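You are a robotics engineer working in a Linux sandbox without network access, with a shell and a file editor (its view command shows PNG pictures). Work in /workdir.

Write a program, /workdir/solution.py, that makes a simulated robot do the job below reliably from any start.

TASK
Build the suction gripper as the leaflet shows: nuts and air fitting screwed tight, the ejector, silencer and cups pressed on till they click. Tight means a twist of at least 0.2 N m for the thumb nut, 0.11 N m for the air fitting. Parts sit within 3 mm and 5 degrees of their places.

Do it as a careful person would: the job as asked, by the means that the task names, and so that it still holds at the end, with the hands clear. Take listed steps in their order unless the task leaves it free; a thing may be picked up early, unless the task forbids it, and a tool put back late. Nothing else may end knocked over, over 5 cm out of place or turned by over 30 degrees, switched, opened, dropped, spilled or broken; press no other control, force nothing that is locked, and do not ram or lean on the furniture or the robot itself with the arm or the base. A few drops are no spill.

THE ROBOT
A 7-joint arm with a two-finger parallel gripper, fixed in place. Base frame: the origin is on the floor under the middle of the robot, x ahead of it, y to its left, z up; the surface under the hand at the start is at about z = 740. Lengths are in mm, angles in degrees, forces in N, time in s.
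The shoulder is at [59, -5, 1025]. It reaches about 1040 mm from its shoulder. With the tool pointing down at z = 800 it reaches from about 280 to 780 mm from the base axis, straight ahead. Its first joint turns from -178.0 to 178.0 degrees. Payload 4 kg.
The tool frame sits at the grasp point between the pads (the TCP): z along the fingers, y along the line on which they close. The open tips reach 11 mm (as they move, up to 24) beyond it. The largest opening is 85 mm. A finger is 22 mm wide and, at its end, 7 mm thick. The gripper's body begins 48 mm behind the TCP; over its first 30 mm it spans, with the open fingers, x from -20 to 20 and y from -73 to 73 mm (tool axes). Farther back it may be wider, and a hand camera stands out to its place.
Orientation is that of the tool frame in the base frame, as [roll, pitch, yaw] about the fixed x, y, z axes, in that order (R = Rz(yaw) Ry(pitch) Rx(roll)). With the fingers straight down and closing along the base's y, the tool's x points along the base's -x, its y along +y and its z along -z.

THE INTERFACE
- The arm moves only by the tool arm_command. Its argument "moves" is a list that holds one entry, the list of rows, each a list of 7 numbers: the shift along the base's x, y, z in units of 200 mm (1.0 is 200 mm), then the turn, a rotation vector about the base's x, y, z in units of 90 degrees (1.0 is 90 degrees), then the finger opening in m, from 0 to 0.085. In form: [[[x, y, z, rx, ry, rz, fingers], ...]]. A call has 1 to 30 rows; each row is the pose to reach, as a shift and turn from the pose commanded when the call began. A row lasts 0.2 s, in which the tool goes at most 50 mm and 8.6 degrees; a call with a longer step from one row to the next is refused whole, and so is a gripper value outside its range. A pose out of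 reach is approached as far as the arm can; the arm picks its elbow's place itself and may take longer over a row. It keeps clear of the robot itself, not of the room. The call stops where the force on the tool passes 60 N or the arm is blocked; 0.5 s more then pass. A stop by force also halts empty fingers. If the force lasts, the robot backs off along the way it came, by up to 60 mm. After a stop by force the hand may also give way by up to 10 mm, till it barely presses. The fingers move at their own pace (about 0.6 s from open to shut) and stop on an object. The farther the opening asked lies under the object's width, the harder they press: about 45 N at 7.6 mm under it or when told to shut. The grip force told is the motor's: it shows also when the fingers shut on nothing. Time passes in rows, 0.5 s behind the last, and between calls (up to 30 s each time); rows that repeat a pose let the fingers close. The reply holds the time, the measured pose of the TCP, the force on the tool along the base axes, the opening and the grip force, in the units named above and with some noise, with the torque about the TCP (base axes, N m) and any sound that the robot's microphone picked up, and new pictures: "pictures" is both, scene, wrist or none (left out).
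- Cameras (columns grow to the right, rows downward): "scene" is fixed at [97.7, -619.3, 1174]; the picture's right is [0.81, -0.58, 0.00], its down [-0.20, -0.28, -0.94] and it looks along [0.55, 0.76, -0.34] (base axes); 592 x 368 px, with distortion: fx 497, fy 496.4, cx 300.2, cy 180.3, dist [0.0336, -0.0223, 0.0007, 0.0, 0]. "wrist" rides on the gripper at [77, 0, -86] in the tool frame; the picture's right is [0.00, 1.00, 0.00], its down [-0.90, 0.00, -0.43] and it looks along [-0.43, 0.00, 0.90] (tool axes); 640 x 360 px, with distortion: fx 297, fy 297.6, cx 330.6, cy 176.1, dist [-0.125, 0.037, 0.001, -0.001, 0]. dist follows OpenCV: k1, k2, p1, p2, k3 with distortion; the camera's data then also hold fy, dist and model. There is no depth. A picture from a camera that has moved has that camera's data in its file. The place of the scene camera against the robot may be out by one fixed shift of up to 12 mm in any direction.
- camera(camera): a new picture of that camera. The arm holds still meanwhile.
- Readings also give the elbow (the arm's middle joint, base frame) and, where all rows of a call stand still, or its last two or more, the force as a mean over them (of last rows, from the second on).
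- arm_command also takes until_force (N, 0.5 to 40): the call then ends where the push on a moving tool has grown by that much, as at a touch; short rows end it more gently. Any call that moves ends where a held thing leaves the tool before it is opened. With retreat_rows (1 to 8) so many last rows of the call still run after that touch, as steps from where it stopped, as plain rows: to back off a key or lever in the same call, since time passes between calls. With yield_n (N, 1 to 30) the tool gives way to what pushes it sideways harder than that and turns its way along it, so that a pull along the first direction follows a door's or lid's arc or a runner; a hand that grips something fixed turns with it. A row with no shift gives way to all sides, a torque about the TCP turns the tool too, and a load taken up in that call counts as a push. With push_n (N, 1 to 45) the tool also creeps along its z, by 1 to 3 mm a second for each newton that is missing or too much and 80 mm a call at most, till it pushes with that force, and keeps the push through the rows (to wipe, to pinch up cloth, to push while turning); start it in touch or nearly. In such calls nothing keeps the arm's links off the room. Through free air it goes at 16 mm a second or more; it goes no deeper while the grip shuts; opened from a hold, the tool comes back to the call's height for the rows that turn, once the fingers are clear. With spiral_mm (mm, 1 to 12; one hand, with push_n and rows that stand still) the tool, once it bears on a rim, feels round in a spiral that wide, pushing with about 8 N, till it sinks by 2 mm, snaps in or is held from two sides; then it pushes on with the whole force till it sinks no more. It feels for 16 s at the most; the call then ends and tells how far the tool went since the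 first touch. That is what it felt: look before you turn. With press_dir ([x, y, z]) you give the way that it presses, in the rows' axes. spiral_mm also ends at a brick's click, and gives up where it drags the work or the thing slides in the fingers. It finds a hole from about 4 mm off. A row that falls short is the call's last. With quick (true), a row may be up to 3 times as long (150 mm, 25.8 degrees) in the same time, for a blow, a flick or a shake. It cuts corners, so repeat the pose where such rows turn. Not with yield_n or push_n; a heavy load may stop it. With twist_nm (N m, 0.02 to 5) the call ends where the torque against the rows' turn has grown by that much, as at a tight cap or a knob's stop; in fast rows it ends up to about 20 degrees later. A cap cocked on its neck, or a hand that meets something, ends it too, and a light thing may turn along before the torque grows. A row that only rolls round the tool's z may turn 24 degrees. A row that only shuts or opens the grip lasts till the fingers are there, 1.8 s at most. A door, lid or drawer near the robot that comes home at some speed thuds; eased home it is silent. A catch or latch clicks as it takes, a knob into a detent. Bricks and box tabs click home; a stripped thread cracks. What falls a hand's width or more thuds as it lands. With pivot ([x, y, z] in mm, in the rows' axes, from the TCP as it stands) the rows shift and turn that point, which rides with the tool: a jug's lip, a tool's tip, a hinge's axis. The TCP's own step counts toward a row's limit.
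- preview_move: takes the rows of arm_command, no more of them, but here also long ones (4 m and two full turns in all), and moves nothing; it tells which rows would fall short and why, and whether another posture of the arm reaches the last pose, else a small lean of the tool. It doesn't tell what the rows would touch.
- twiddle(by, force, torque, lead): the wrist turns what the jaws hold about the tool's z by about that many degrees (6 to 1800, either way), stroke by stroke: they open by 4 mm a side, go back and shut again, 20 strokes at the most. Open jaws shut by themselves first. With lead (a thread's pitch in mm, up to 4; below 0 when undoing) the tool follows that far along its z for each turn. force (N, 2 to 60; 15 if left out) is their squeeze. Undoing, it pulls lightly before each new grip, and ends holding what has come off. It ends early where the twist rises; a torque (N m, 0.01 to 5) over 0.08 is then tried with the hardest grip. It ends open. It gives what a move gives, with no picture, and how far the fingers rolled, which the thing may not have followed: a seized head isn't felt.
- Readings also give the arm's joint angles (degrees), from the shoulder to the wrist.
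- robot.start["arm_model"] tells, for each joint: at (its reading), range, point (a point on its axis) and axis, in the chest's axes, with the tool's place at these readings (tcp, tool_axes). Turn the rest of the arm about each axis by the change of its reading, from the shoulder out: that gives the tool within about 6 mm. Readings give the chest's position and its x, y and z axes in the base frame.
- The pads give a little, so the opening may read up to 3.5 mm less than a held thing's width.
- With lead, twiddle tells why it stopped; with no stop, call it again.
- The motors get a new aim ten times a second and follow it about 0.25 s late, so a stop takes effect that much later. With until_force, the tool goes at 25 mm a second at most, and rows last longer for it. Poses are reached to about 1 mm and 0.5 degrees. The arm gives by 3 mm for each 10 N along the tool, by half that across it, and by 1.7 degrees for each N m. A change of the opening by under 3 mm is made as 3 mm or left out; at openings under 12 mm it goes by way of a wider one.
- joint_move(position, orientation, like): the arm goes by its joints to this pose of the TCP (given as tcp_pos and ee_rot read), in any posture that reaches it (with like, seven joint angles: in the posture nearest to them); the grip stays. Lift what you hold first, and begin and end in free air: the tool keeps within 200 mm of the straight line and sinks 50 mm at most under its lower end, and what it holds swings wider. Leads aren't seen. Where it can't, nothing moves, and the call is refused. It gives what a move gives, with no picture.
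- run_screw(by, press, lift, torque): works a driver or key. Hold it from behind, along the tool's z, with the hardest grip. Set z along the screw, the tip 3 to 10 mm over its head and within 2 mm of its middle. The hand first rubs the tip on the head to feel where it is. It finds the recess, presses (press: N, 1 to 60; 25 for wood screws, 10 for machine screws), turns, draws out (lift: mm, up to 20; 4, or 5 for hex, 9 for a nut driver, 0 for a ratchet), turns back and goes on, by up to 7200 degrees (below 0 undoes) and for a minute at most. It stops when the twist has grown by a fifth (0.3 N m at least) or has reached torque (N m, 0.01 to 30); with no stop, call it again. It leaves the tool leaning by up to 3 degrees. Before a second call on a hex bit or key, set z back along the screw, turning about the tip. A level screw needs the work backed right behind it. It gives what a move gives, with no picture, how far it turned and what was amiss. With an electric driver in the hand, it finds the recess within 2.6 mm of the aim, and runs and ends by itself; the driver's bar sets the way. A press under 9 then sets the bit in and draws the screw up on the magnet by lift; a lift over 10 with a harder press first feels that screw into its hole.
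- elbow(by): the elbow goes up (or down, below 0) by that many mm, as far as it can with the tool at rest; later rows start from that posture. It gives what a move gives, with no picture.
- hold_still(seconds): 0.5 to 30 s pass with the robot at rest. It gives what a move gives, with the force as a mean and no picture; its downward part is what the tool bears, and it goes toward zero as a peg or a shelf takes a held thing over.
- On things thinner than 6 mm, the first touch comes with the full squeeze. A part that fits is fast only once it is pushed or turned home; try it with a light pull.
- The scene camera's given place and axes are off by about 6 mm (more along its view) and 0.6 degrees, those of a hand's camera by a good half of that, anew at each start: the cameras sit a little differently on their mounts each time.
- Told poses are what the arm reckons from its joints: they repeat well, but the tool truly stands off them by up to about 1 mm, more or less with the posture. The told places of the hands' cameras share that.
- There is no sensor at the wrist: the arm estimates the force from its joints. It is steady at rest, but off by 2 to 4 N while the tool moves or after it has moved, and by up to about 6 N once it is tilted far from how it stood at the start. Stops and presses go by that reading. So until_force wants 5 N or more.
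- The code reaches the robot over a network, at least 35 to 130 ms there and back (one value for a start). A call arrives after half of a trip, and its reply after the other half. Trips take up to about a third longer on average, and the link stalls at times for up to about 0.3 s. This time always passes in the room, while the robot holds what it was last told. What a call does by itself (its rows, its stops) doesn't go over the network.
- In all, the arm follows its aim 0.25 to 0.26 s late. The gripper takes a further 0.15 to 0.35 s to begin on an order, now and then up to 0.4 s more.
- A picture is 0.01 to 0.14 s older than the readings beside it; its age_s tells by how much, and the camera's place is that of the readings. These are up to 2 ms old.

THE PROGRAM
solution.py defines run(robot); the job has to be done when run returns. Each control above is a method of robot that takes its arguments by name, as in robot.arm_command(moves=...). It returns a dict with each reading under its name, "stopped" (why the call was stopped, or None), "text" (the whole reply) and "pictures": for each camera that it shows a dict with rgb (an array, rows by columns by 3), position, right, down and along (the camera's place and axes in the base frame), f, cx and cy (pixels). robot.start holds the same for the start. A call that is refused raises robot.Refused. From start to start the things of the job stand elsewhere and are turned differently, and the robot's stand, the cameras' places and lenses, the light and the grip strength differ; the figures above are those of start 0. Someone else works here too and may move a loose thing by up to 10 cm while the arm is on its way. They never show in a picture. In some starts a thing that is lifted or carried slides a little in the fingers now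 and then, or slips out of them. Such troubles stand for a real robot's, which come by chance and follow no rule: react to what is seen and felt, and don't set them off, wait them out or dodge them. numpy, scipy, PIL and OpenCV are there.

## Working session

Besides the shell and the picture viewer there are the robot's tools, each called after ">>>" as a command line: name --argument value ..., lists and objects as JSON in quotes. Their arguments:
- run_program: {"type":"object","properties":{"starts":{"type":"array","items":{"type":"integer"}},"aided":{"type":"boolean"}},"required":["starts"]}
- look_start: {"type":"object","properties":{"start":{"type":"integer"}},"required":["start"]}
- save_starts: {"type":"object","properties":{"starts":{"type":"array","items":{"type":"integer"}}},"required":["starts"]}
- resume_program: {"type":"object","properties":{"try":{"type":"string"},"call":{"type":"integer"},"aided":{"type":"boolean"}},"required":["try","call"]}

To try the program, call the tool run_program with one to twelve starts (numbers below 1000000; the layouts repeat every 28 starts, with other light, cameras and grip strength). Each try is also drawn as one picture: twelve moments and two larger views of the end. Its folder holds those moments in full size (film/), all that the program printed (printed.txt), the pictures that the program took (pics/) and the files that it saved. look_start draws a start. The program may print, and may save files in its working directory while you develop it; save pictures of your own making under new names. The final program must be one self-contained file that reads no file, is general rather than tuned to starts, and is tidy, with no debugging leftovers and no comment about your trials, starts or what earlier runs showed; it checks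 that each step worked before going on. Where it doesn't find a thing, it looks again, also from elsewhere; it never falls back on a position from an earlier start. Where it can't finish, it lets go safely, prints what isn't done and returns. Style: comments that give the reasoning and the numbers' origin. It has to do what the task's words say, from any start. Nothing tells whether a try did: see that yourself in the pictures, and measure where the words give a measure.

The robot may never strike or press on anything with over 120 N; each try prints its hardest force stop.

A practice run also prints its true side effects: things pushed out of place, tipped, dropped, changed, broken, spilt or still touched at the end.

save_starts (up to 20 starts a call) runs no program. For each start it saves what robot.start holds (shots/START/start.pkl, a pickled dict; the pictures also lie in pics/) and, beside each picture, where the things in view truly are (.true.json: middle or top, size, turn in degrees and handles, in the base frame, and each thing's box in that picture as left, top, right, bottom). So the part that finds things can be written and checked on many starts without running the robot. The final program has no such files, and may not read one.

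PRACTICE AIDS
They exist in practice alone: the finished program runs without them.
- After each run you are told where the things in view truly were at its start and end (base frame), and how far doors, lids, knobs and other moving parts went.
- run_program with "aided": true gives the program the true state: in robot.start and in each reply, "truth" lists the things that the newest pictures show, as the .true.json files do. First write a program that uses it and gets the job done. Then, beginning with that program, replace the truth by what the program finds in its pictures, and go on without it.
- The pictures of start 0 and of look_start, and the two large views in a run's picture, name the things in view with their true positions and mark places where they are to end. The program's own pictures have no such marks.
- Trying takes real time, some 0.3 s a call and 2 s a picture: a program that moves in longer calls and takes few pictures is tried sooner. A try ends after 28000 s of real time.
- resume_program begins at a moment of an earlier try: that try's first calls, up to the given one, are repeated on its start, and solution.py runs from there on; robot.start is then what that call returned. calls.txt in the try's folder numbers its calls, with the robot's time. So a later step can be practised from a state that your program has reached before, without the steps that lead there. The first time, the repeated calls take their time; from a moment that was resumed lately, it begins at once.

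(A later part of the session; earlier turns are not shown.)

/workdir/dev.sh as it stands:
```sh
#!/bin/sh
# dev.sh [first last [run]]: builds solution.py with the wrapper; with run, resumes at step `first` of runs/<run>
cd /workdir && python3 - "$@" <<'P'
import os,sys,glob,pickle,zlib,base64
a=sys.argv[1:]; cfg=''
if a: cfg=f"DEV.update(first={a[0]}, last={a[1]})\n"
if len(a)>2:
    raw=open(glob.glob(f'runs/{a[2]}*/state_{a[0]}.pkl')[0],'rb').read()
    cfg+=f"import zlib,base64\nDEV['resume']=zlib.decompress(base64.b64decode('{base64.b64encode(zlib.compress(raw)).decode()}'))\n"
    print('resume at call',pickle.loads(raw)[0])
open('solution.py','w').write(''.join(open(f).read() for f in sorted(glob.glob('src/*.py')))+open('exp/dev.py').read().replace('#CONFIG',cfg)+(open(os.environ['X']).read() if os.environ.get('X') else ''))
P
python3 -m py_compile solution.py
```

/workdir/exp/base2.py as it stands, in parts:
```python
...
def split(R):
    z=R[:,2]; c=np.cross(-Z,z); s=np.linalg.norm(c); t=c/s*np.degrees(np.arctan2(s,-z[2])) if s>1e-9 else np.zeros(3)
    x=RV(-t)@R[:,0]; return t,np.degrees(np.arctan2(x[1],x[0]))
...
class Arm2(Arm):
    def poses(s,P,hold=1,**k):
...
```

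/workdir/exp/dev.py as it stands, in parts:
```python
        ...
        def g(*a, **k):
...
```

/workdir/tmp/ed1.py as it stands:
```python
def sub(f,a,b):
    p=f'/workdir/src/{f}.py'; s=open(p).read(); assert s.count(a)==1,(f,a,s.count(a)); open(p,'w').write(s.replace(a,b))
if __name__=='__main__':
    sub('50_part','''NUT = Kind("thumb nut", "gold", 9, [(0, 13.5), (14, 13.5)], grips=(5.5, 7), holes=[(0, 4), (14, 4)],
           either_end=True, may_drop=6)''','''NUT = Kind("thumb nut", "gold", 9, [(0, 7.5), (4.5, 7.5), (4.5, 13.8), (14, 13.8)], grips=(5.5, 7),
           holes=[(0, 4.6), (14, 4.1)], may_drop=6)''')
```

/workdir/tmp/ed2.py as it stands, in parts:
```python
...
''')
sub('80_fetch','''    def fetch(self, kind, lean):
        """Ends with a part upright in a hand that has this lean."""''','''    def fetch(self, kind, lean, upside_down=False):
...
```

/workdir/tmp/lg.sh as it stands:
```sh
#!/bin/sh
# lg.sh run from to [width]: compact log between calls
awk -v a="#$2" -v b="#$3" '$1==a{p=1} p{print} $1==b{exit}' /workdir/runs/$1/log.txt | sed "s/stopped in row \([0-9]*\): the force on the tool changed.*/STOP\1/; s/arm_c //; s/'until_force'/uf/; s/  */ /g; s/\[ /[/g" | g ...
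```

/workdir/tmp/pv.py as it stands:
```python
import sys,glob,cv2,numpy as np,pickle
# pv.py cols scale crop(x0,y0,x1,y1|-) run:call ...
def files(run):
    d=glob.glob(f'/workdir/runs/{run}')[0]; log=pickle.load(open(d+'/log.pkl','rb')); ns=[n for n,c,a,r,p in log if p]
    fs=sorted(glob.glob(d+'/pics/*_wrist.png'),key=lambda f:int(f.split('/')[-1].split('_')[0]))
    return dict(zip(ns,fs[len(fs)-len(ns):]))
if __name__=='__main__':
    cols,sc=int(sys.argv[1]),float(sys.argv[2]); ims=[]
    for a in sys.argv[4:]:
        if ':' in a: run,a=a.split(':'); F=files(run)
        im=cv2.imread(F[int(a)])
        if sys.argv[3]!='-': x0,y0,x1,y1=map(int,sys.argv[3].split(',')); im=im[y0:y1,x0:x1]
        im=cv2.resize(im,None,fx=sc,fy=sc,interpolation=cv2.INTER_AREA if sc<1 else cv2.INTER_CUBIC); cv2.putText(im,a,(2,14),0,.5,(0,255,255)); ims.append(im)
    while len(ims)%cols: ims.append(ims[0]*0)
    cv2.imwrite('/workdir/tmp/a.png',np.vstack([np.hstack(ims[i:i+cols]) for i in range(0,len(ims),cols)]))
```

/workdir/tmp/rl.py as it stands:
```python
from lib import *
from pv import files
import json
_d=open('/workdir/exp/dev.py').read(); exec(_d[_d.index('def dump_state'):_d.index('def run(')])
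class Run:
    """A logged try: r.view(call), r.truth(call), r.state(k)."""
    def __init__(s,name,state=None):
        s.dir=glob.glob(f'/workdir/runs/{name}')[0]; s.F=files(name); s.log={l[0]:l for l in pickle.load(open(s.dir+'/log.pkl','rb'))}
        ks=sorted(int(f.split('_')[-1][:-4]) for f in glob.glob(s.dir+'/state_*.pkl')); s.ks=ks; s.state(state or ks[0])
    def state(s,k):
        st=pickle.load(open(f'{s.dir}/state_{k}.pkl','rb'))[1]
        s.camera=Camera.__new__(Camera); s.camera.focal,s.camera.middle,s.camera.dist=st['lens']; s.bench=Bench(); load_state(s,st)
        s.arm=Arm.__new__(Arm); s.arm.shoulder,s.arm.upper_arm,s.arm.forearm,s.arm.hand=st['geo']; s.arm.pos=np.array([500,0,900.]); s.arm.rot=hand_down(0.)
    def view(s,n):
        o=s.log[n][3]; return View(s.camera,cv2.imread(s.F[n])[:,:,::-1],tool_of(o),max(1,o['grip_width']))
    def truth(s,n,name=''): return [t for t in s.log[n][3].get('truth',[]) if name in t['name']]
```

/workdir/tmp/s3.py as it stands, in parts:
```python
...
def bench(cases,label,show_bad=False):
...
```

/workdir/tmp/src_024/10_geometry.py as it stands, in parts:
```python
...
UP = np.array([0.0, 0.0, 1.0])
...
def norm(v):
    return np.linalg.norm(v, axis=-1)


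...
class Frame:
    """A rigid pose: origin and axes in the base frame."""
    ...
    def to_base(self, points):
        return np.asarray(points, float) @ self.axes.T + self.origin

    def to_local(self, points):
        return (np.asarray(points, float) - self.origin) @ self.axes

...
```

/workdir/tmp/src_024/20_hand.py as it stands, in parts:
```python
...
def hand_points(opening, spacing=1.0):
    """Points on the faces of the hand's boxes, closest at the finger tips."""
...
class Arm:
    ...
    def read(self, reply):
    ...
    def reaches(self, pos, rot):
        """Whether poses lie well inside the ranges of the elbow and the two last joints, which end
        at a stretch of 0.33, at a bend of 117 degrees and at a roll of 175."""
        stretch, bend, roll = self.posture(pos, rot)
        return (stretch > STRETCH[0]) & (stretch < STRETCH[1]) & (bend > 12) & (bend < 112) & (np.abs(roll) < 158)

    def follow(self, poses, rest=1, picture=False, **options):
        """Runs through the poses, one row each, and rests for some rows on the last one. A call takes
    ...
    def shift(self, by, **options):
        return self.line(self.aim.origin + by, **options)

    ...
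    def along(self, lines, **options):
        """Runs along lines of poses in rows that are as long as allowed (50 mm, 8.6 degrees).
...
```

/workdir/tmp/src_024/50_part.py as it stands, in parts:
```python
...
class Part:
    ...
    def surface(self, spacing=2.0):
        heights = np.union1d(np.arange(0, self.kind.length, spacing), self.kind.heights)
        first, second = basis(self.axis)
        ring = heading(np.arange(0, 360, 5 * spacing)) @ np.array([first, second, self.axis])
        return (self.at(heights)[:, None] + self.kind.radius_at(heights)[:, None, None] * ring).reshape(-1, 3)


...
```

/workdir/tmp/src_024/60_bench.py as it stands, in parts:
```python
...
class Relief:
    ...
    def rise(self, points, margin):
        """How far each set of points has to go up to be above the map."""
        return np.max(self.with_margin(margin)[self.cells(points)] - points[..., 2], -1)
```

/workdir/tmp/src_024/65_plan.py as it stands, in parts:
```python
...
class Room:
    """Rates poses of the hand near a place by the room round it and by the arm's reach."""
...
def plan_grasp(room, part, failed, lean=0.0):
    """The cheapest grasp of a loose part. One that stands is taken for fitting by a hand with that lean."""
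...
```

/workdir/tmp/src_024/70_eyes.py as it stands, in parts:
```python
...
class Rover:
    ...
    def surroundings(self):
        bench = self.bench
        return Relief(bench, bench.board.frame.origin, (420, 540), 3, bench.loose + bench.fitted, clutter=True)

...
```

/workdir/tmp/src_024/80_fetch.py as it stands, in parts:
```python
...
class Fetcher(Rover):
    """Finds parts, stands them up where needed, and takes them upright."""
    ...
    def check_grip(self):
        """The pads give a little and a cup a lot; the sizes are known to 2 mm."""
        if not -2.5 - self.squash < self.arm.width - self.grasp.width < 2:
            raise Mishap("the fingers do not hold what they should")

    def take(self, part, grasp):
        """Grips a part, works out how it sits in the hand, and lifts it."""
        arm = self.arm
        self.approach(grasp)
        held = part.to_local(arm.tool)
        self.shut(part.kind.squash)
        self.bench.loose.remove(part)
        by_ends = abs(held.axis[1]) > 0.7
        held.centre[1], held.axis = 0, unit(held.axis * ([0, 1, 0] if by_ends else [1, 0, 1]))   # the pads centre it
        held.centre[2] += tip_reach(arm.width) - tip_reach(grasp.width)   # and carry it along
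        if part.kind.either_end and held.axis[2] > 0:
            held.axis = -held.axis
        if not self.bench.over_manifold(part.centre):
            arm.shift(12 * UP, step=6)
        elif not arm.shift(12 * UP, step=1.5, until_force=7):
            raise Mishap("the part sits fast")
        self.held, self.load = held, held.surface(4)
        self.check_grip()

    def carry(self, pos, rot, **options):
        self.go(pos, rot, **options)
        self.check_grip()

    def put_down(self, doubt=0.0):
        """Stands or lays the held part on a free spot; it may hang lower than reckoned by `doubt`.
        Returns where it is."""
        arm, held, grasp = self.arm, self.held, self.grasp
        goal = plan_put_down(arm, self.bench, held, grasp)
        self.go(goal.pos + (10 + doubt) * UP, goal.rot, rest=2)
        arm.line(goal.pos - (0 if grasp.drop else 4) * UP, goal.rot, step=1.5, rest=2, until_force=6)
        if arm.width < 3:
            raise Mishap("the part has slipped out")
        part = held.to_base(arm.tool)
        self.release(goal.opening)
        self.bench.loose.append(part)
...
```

```bash
cd /workdir && g(){ echo "== $1"; tmp/lg.sh 024_start$1 $2 $3 170 | grep -v "in_the_way\|slab\|PIC\|recover"; }; g 171 141 156; g 171 236 250;  g 184 177 192; g 192 167 182; python3 tmp/st.py '024_*' | grep "^depth\|^turn\|^snap" | cut -c1-330
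```

```text
== 171
 found 2s <thumb nut [555.2 201.4 756.6] ax[0 0 100] s0.56> | gone thumb nut
 < plan_grasp <G0 [555.2 201.4 778.8] lean0 yaw-75 w28/41 c0.0 d0.0>
 #143 t436.2 18 [555. 200.9 798.5] F [-0.1 -0.2 -0.4] w40.9 g0.0 
 #144 t437.9 5 {uf: 9} [555.1 201.4 784.7] F [-0.7 0. -0.2] w40.9 g0.0 
 #145 t439.5 5 {uf: 8} [555.4 201.1 778.9] F [-0.9 0.9 -1.2] w40.9 g0.1 
 #146 t440.9 1 [555.4 201.1 778.9] F [-0.9 0.9 -1.2] w0.0 g25.2 
 !! take Mishap('the fingers do not hold what they should')
 #147 t442.4 4 [555.4 201.2 778.9] F [-0.9 0.9 -1.2] w0.0 g25.2 
 #148 t443.6 1 [555.4 201.1 778.9] F [-0.9 0.9 -1.2] w40.2 g0.1 
 #149 t444.9 3 [555.3 201.9 809. ] F [0.3 -0.5 -0.4] w40.2 g0.1 
 found 2s | gone thumb nut
 found 2s <cup [578.2 105.2 764.6] ax[0 0 100] s0.22> <thumb nut [482.8 227.7 756.6] ax[0 0 100] s0.38> | gone cup
 > choose thumb nut (<G0 [555.2 201.4 778.8] lean0 yaw-75 w28/41 c0.0 d0.0>)
 < plan_grasp <G1 [436.7 311. 771.2] lean14 yaw90 w28/41 c15.5 d0.0>
 < plan_grasp <G0 [482.8 227.7 778.8] lean0 yaw-75 w28/41 c0.0 d0.0>
 < choose <thumb nut [482.8 227.7 756.6] ax[0 0 100] s0.38>
== 171
 found 1s <ejector [779.5 -347.7 750.6] ax[-86 -51 1] s0.53> | gone ejector
 < plan_grasp <G1 [770. -353.3 765.4] lean49 yaw31 w22/35 c39.4 d0.0>
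 #239 t1130.7 15 [770. -353.1 845.6] F [-1.6 -0.7 1.9] w35.3 g0.0 
 #240 t1135.1 20 {uf: 9} [770.6 -353.1 782.9] F [-2.1 0.3 1.6] w35.3 g0.1 STOP19
 !! take Mishap('the hand met something')
 #241 t1136.5 4 [770. -353.5 782.8] F [-2. 0.2 1.4] w35.3 g0.0 
 #242 t1137.8 3 [770.3 -353.7 812.9] F [-2. 0.2 1.6] w35.3 g0.1 
 found 1s <ejector [779.6 -347.7 750.6] ax[-86 -51 2] s0.54> | gone ejector
 < plan_grasp <G2 [791.2 -334.2 770.9] lean17 yaw32 w18/31 c40.5 d0.0>
 #246 t1152.2 13 [784.1 -323.6 819.2] F [-2.3 -1.9 0.8] w31.5 g0.0 
 #247 t1155.2 12 {uf: 9} [790.6 -333.2 775.8] F [-0.2 -0.9 1.3] w31.1 g0.1 
 #248 t1156.8 5 {uf: 8} [791.3 -334.1 770.8] F [-0.7 -1.7 1.2] w31.1 g0.1 
 #249 t1158.2 1 [791.3 -334.2 770.8] F [-0.7 -1.7 1.2] w17.8 g42.4 
 #250 t1159.5 3 [792. -334.2 783.1] F [-0.9 -1.4 -0.6] w17.8 g41.6 
== 184
 found 3s <thumb nut [731.5 232.9 756.9] ax[0 0 100] s0.59> | gone thumb nut
 < plan_grasp <G0 [731.5 232.9 779.1] lean0 yaw-90 w28/41 c2.5 d0.0>
 #179 t535.9 19 [731.5 232.6 798.8] F [-0.6 -1. -0.2] w40.6 g0.1 
 #180 t537.5 5 {uf: 9} [731.8 232.8 784.7] F [-0.4 -1.8 -0.4] w40.6 g0.1 
 #181 t539.2 5 {uf: 8} [731.9 232.9 779.3] F [0.1 -1.5 0.2] w40.6 g0.1 
 #182 t540.5 1 [732. 232.9 779.5] F [0.1 -1.5 0.3] w0.0 g24.3 
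 !! take Mishap('the fingers do not hold what they should')
 #183 t541.9 4 [732. 232.9 779.5] F [0.1 -1.5 0.3] w0.0 g24.8 
 #184 t543.4 1 [732. 232.9 779.5] F [0.1 -1.5 0.3] w41.0 g0.1 
 #185 t544.8 4 [731.3 233.1 809.1] F [-1.1 -2. 0.3] w41.0 g0.0 
 found 2s | gone thumb nut
 found 3s <thumb nut [694. 313.4 756.8] ax[0 0 100] s0.37> | gone
 > choose thumb nut (<G0 [731.5 232.9 779.1] lean0 yaw-90 w28/41 c2.5 d0.0>)
 < plan_grasp <G1 [472. 324.5 770.8] lean18 yaw11 w28/41 c16.1 d0.0>
 < plan_grasp <G0 [694. 313.4 779.1] lean0 yaw-75 w28/41 c2.3 d0.0>
 < choose <thumb nut [694. 313.4 756.8] ax[0 0 100] s0.37>
== 192
 found 1s <thumb nut [417.9 294.9 756.8] ax[0 0 100] s0.53> | gone thumb nut
 < plan_grasp <G0 [417.9 294.9 779. ] lean0 yaw-60 w28/41 c0.0 d0.0>
 #169 t489.8 18 [418.3 295.3 799. ] F [1.7 -1.1 0.7] w40.3 g0.1 
 #170 t491.4 5 {uf: 9} [418.4 295.3 785.4] F [-0.6 -1.3 0.5] w40.3 g0.1 
 #171 t493.2 6 {uf: 8} [418.2 294.9 778.9] F [0.1 -1.4 0.7] w40.3 g0.2 
 #172 t494.6 1 [418.1 294.8 778.9] F [0.1 -2. 0.2] w0.0 g26.4 
 !! take Mishap('the fingers do not hold what they should')
 #173 t496.0 4 [418.1 294.8 778.9] F [0.1 -2. 0.2] w0.0 g26.6 
 #174 t497.4 1 [418.1 294.8 778.9] F [0.1 -2. 0.2] w40.8 g0.1 
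 #175 t498.6 3 [418.5 294.6 809.4] F [0.2 -1.5 -1.9] w40.8 g0.1 
 found 1s | gone thumb nut
 found 2s <thumb nut [510.9 299.3 756.8] ax[0 0 100] s0.49> | gone
 > choose thumb nut (<G0 [417.9 294.9 779. ] lean0 yaw-60 w28/41 c0.0 d0.0>)
 < plan_grasp <G0 [510.9 299.3 779. ] lean0 yaw-75 w28/41 c0.0 d0.0>
 < plan_grasp <G1 [611.3 402.4 770.4] lean16 yaw87 w28/41 c16.2 d0.0>
 < choose <thumb nut [510.9 299.3 756.8] ax[0 0 100] s0.49>
depth air fitting: 2.6 2.4 2.0 2.3 2.2 2.4 2.7 2.2 2.5 2.3 2.6
depth cup: 7.9 8.2 7.8 7.6 8.0 8.1 7.7 7.3 8.1 8.9 8.1 8.0 7.9 7.8 7.7 7.7 7.8 8.0 7.5 7.5 7.6 7.8 7.7 8.1 9.3 7.7 1.8/1.4/1.1/7.5 8.9 7.7 9.0 7.9 7.3 7.6 7.5 7.7 7.5 7.8 7.7 7.9 7.2 7.8 8.1 8.6 8.2
depth ejector: 14.8 14.8 14.9 14.5 14.7 14.8 3.2/15.3 14.8 15.1 15.3 14.8
depth filter: 3.2/2.7/2.8/2.4/1.0/5.2 5.0 4.6 4.1 4.7 4.6 4.2 4.7 5.1 4.3 4.7 5.1 4.4 4.7 4.6 4.2 4.1 4.8 4.2 4.8 4.7 4.5 1.7/4.4 4.5 5.0 4.8 4.4 4.9 4.1 5.0 4.4 3.9 4.4 4.5 4.9 4.2 4.7 5.0 4.9 4.6 4.6 4.4 4.9 4.3 4.6 4.7 4.2 4.7
depth fit_plate: 31.5/46.9 31.4/46.7 32.2/46.6 31.6/46.2 31.2/47.1 32.2/47.0 31.4/46.7 32.0/46.9 31.8/46.6 32.0/47.0 31.7/46.6 31.6/45.9
depth silencer: 8.2 8.0 7.8 8.2 8.7 8.2 8.1 7.4 7.5 8.0 8.3
depth stem: 9.6 9.5 9.6 1.9/9.3 9.6 9.2 9.8 9.7 9.5 9.3 9.4 9.5 8.1 9.3 9.4 9.5 9.0 10.6 9.5 9.5 6.7/-0.9/6.8/6.7/6.8/6.8/6.7/7.1 9.5 9.3 9.8 9.5 9.2 8.9 9.3 9.3 9.5 10.1 9.4 9.4 9.0 9.7 9.3 9.2 9.7 9.2 9.5 9.5 9.4 9.5 9.6 9.3 9.6 9.7 9.6
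depth thumb nut: -0.8/-1.5/-2.9/-1.1/-1.0/-1.1/-1.6/-2.0/-1.8/-3.4/-2.1/-2.4/-3.5/-2.1/-1.9/-2.8/-3.5/-3.3 1.5 1.4 1.4 1.0 1.5 1.4 1.2 -0.3/-0.4/-0.2/0.8 1.6 1.4 1.5 1.4 1.3 1.1 1.5 1.4 1.4 1.3 1.4 1.3 1.2 1.5 1.6 1.4
snap cup: 18 14 18 18 14 18 18 18 18 18 18 18 18 18 18 22 18 18 18 18 18 18 18 18 none 18 18 none 18 22 22 22 22 18 22 18 18 18 18 18 18 18 18 18
snap ejector: 30 30 22 22 26 22 22 22 22 22 26
snap silencer: 18 18 14 18 18 18 18 18 18 18 18
turn air fitting: 1079 1069 1063 1079 1090 1059 1069 1085 1080 1078 1079
turn thumb nut: 2189 2163 2164 2162 2187 2167 2171 2185 2169 2162 2187 2169 2164 2169 2164 2162 2160 2163 2186 2162 2190 2167 2169 2187
```

```bash
cd /workdir/tmp && cat > ed4.py <<'E'
from ed1 import sub
sub('80_fetch','''        self.held, self.load = held, held.surface(4)
        self.check_grip()

''','''        self.held, self.load = held, held.surface(4)
        self.leave_edge()
        self.check_grip()

    def leave_edge(self):
        """The bench ends 5 cm in front of the board, and a round part that falls can roll farther than
        that. So one that was taken there goes over the board before it goes up, if the way is clear."""
        arm, board = self.arm, self.bench.board
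        inside = board.frame.to_local(self.held.to_base(arm.aim).centre)[0] + board.half[0]
        if inside < 35:
            shifts = np.outer(np.arange(0, 50 - inside, 5), board.frame.axes[:, 0]) + 6 * UP
            points = arm.aim.to_base(np.vstack([hand_points(arm.width, 1.5), self.load]))
            clear = np.logical_and.accumulate(self.surroundings().rise(points + shifts[:, None], 9) < -3)
            if clear[:3].all():
                arm.along([(arm.aim.origin + shifts[clear][[0]], [arm.aim.axes])], rest=0)
                arm.shift(shifts[clear][-1] - shifts[0], step=15)

''')
E
grep -n "def new_board" -A6 ../src/40_slab.py; grep -n "self.half" ../src/40_slab.py | head -3
```

```text
154:def new_board():
155-    """The kit board with its two racks and the plate's rails; its x points away from the robot."""
156-    return Slab((165, 310), 10, 1.0, image=off_bench, blocks=[
157-        (-136, 136, 132, 164, 0, 8), (22, 136, -228, -194, 0, 8),
158-        (-151, -81, 51, 60, 0, 8), (-151, -81, -60, -51, 0, 8)])
159-
160-
28:        self.half, self.contrast, self.discs, self.image = np.array(half), contrast, discs, image
53:        cell = self.half.max() / 48
60:            off = (np.abs(local) - self.half).max(-1) / cell
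```

```bash
cd /workdir/tmp && cat > ed4.py <<'E'
from ed1 import sub
sub('80_fetch','''        self.held, self.load = held, held.surface(4)
        self.check_grip()

''','''        self.held, self.load = held, held.surface(4)
        self.leave_edge()
        self.check_grip()

    def leave_edge(self):
        """The bench ends 5 cm in front of the board, and a round part that falls can roll farther than
        that. So one that was taken there goes over the board before it goes up, if the way is clear."""
        arm, board = self.arm, self.bench.board
        inside = board.frame.to_local(self.held.to_base(arm.aim).centre)[0] + board.half[0]
        shifts = np.outer(np.arange(0, 55 - inside, 10), board.frame.axes[:, 0]) + 6 * UP
        if len(shifts) > 2:
            points = arm.aim.to_base(np.vstack([hand_points(arm.width, 1.5), self.load]))
            clear = np.logical_and.accumulate(self.surroundings().rise(points + shifts[:, None], 9) < -3)
            if clear[:3].all():
                arm.follow([(arm.aim.origin + shift, arm.aim.axes) for shift in shifts[clear]])

''')
E
python3 ed4.py; cat > edge.py <<'E'
from rl import *
import re
seen=set()
for d in sorted(glob.glob('/workdir/runs/02[0124]_*'))[::-1]:
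    name=d.split('/')[-1]; lay=int(name.split('start')[1])%28
    if lay in seen: continue
    seen.add(lay); r=Run(name); txt=open(d+'/log.txt').read(); out=[]
    for m in re.finditer(r'=== STEP (\d+) fit ([a-z ]+) \(.*?< choose <[a-z ]+ \[ *([\d.-]+) +([\d.-]+) +([\d.-]+)',txt,re.S):
        k=int(m[1]); c=np.array(m.groups()[2:],float)
        if k not in r.ks: continue
        r.state(k); b=r.bench; inside=b.board.frame.to_local(c)[0]+165
        if inside>35 or not b.loose: continue
        p=min(b.loose,key=lambda q:norm(q.centre-c)); g=plan_grasp(Room(r.arm,b,p.centre,leave_out=(p,)),p,[])
        if g is None: continue
        b.loose.remove(p); F=Fetcher.__new__(Fetcher); F.bench=b; F.arm=r.arm; a=r.arm
        F.held=p.to_local(Frame(g.pos,g.rot)); F.load=F.held.surface(4); a.aim=Frame(g.pos+12*UP,g.rot); a.width=g.width; got=[]
        a.follow=lambda poses: got.append((norm(poses[-1][0]-poses[0][0]),a.reaches(*poses[-1])))
        F.leave_edge(); out.append(f"{p.kind.name[:4]} {inside:.0f}>{'%.0f%s'%(inside+got[0][0],'' if got[0][1] else '!') if got else '-'}")
    print(lay,out)
E
python3 edge.py
```

```text
7 ['stem 24>54', 'thum 34>54']
26 ['filt 5>55']
24 ['filt 12>52', 'filt -18>-', 'thum 25>45', 'air  29>49']
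22 ['stem -13>7', 'air  9>29']
18 ['filt -15>-', 'stem 15>45', 'cup 35>55']
16 ['thum -7>53', 'cup -18>52']
13 ['stem -15>-', 'thum 25>55', 'thum -7>23', 'air  -23>47']
6 ['filt 30>50', 'stem 15>45', 'thum -11>49', 'ejec 23>53']
3 ['stem -13>7', 'cup -13>47']
1 ['thum 1>51', 'thum -7>13', 'cup 7>47']
0 ['filt -12>-', 'filt -11>19', 'filt -12>-', 'stem 12>52', 'thum 34>54', 'cup 16>46']
17 ['filt -16>54', 'stem -15>5', 'air  10>50']
14 ['filt 5>55']
10 ['filt 8>28', 'filt 16>46', 'stem -12>48']
8 ['stem -14>46', 'cup 31>51']
4 ['filt -8>52', 'air  -16>54']
2 ['stem 5>45', 'cup -10>50']
25 ['cup 2>52']
23 ['filt -16>54', 'stem 22>52']
21 ['stem -14>-', 'thum 31>51', 'sile 35>55']
20 ['thum 11>51', 'cup -17>53']
15 ['filt -42>8', 'stem 5>55', 'stem 12>52', 'ejec -21>19', 'cup 3>33']
12 ['filt -15>15', 'stem 2>52', 'sile -33>37']
11 ['stem 9>49', 'stem -17>53', 'ejec 10>50!']
9 ['air  19>49']
5 ['stem 30>50', 'stem -19>11']
27 ['stem 1>51', 'sile -16>54', 'cup 2>52']
```

```bash
cd /workdir/tmp && cat > ed5.py <<'E'
from ed1 import sub
sub('80_fetch','''        arm, board = self.arm, self.bench.board
        inside = board.frame.to_local(self.held.to_base(arm.aim).centre)[0] + board.half[0]
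        shifts = np.outer(np.arange(0, 55 - inside, 10), board.frame.axes[:, 0]) + 6 * UP
        if len(shifts) > 2:
            points = arm.aim.to_base(np.vstack([hand_points(arm.width, 1.5), self.load]))
            clear = np.logical_and.accumulate(self.surroundings().rise(points + shifts[:, None], 9) < -3)
            if clear[:3].all():
                arm.follow([(arm.aim.origin + shift, arm.aim.axes) for shift in shifts[clear]])
''','''        arm, board, rot = self.arm, self.bench.board, self.arm.aim.axes
        inside = board.frame.to_local(self.held.to_base(arm.aim).centre)[0] + board.half[0]
        places = arm.aim.origin + 6 * UP + np.outer(np.arange(0, 55 - inside, 10), board.frame.axes[:, 0])
        if len(places) > 2:
            points = places[:, None] + np.vstack([hand_points(arm.width, 1.5), self.load]) @ rot.T
            clear = np.logical_and.accumulate((self.surroundings().rise(points, 9) < -3) & arm.reaches(places, rot))
            if clear[:3].all():
                arm.follow([(place, rot) for place in places[clear]])
''')
E
python3 ed5.py; python3 edge.py | grep "^11 \|^13 "; cd ..; awk 'length>120' src/*.py; ./dev.sh; cp -r src tmp/src_025
```

```text
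13 ['stem -15>-', 'thum 25>55', 'thum -7>23', 'air  -23>47']
11 ['stem 9>49', 'stem -17>53', 'ejec 10>40']
```

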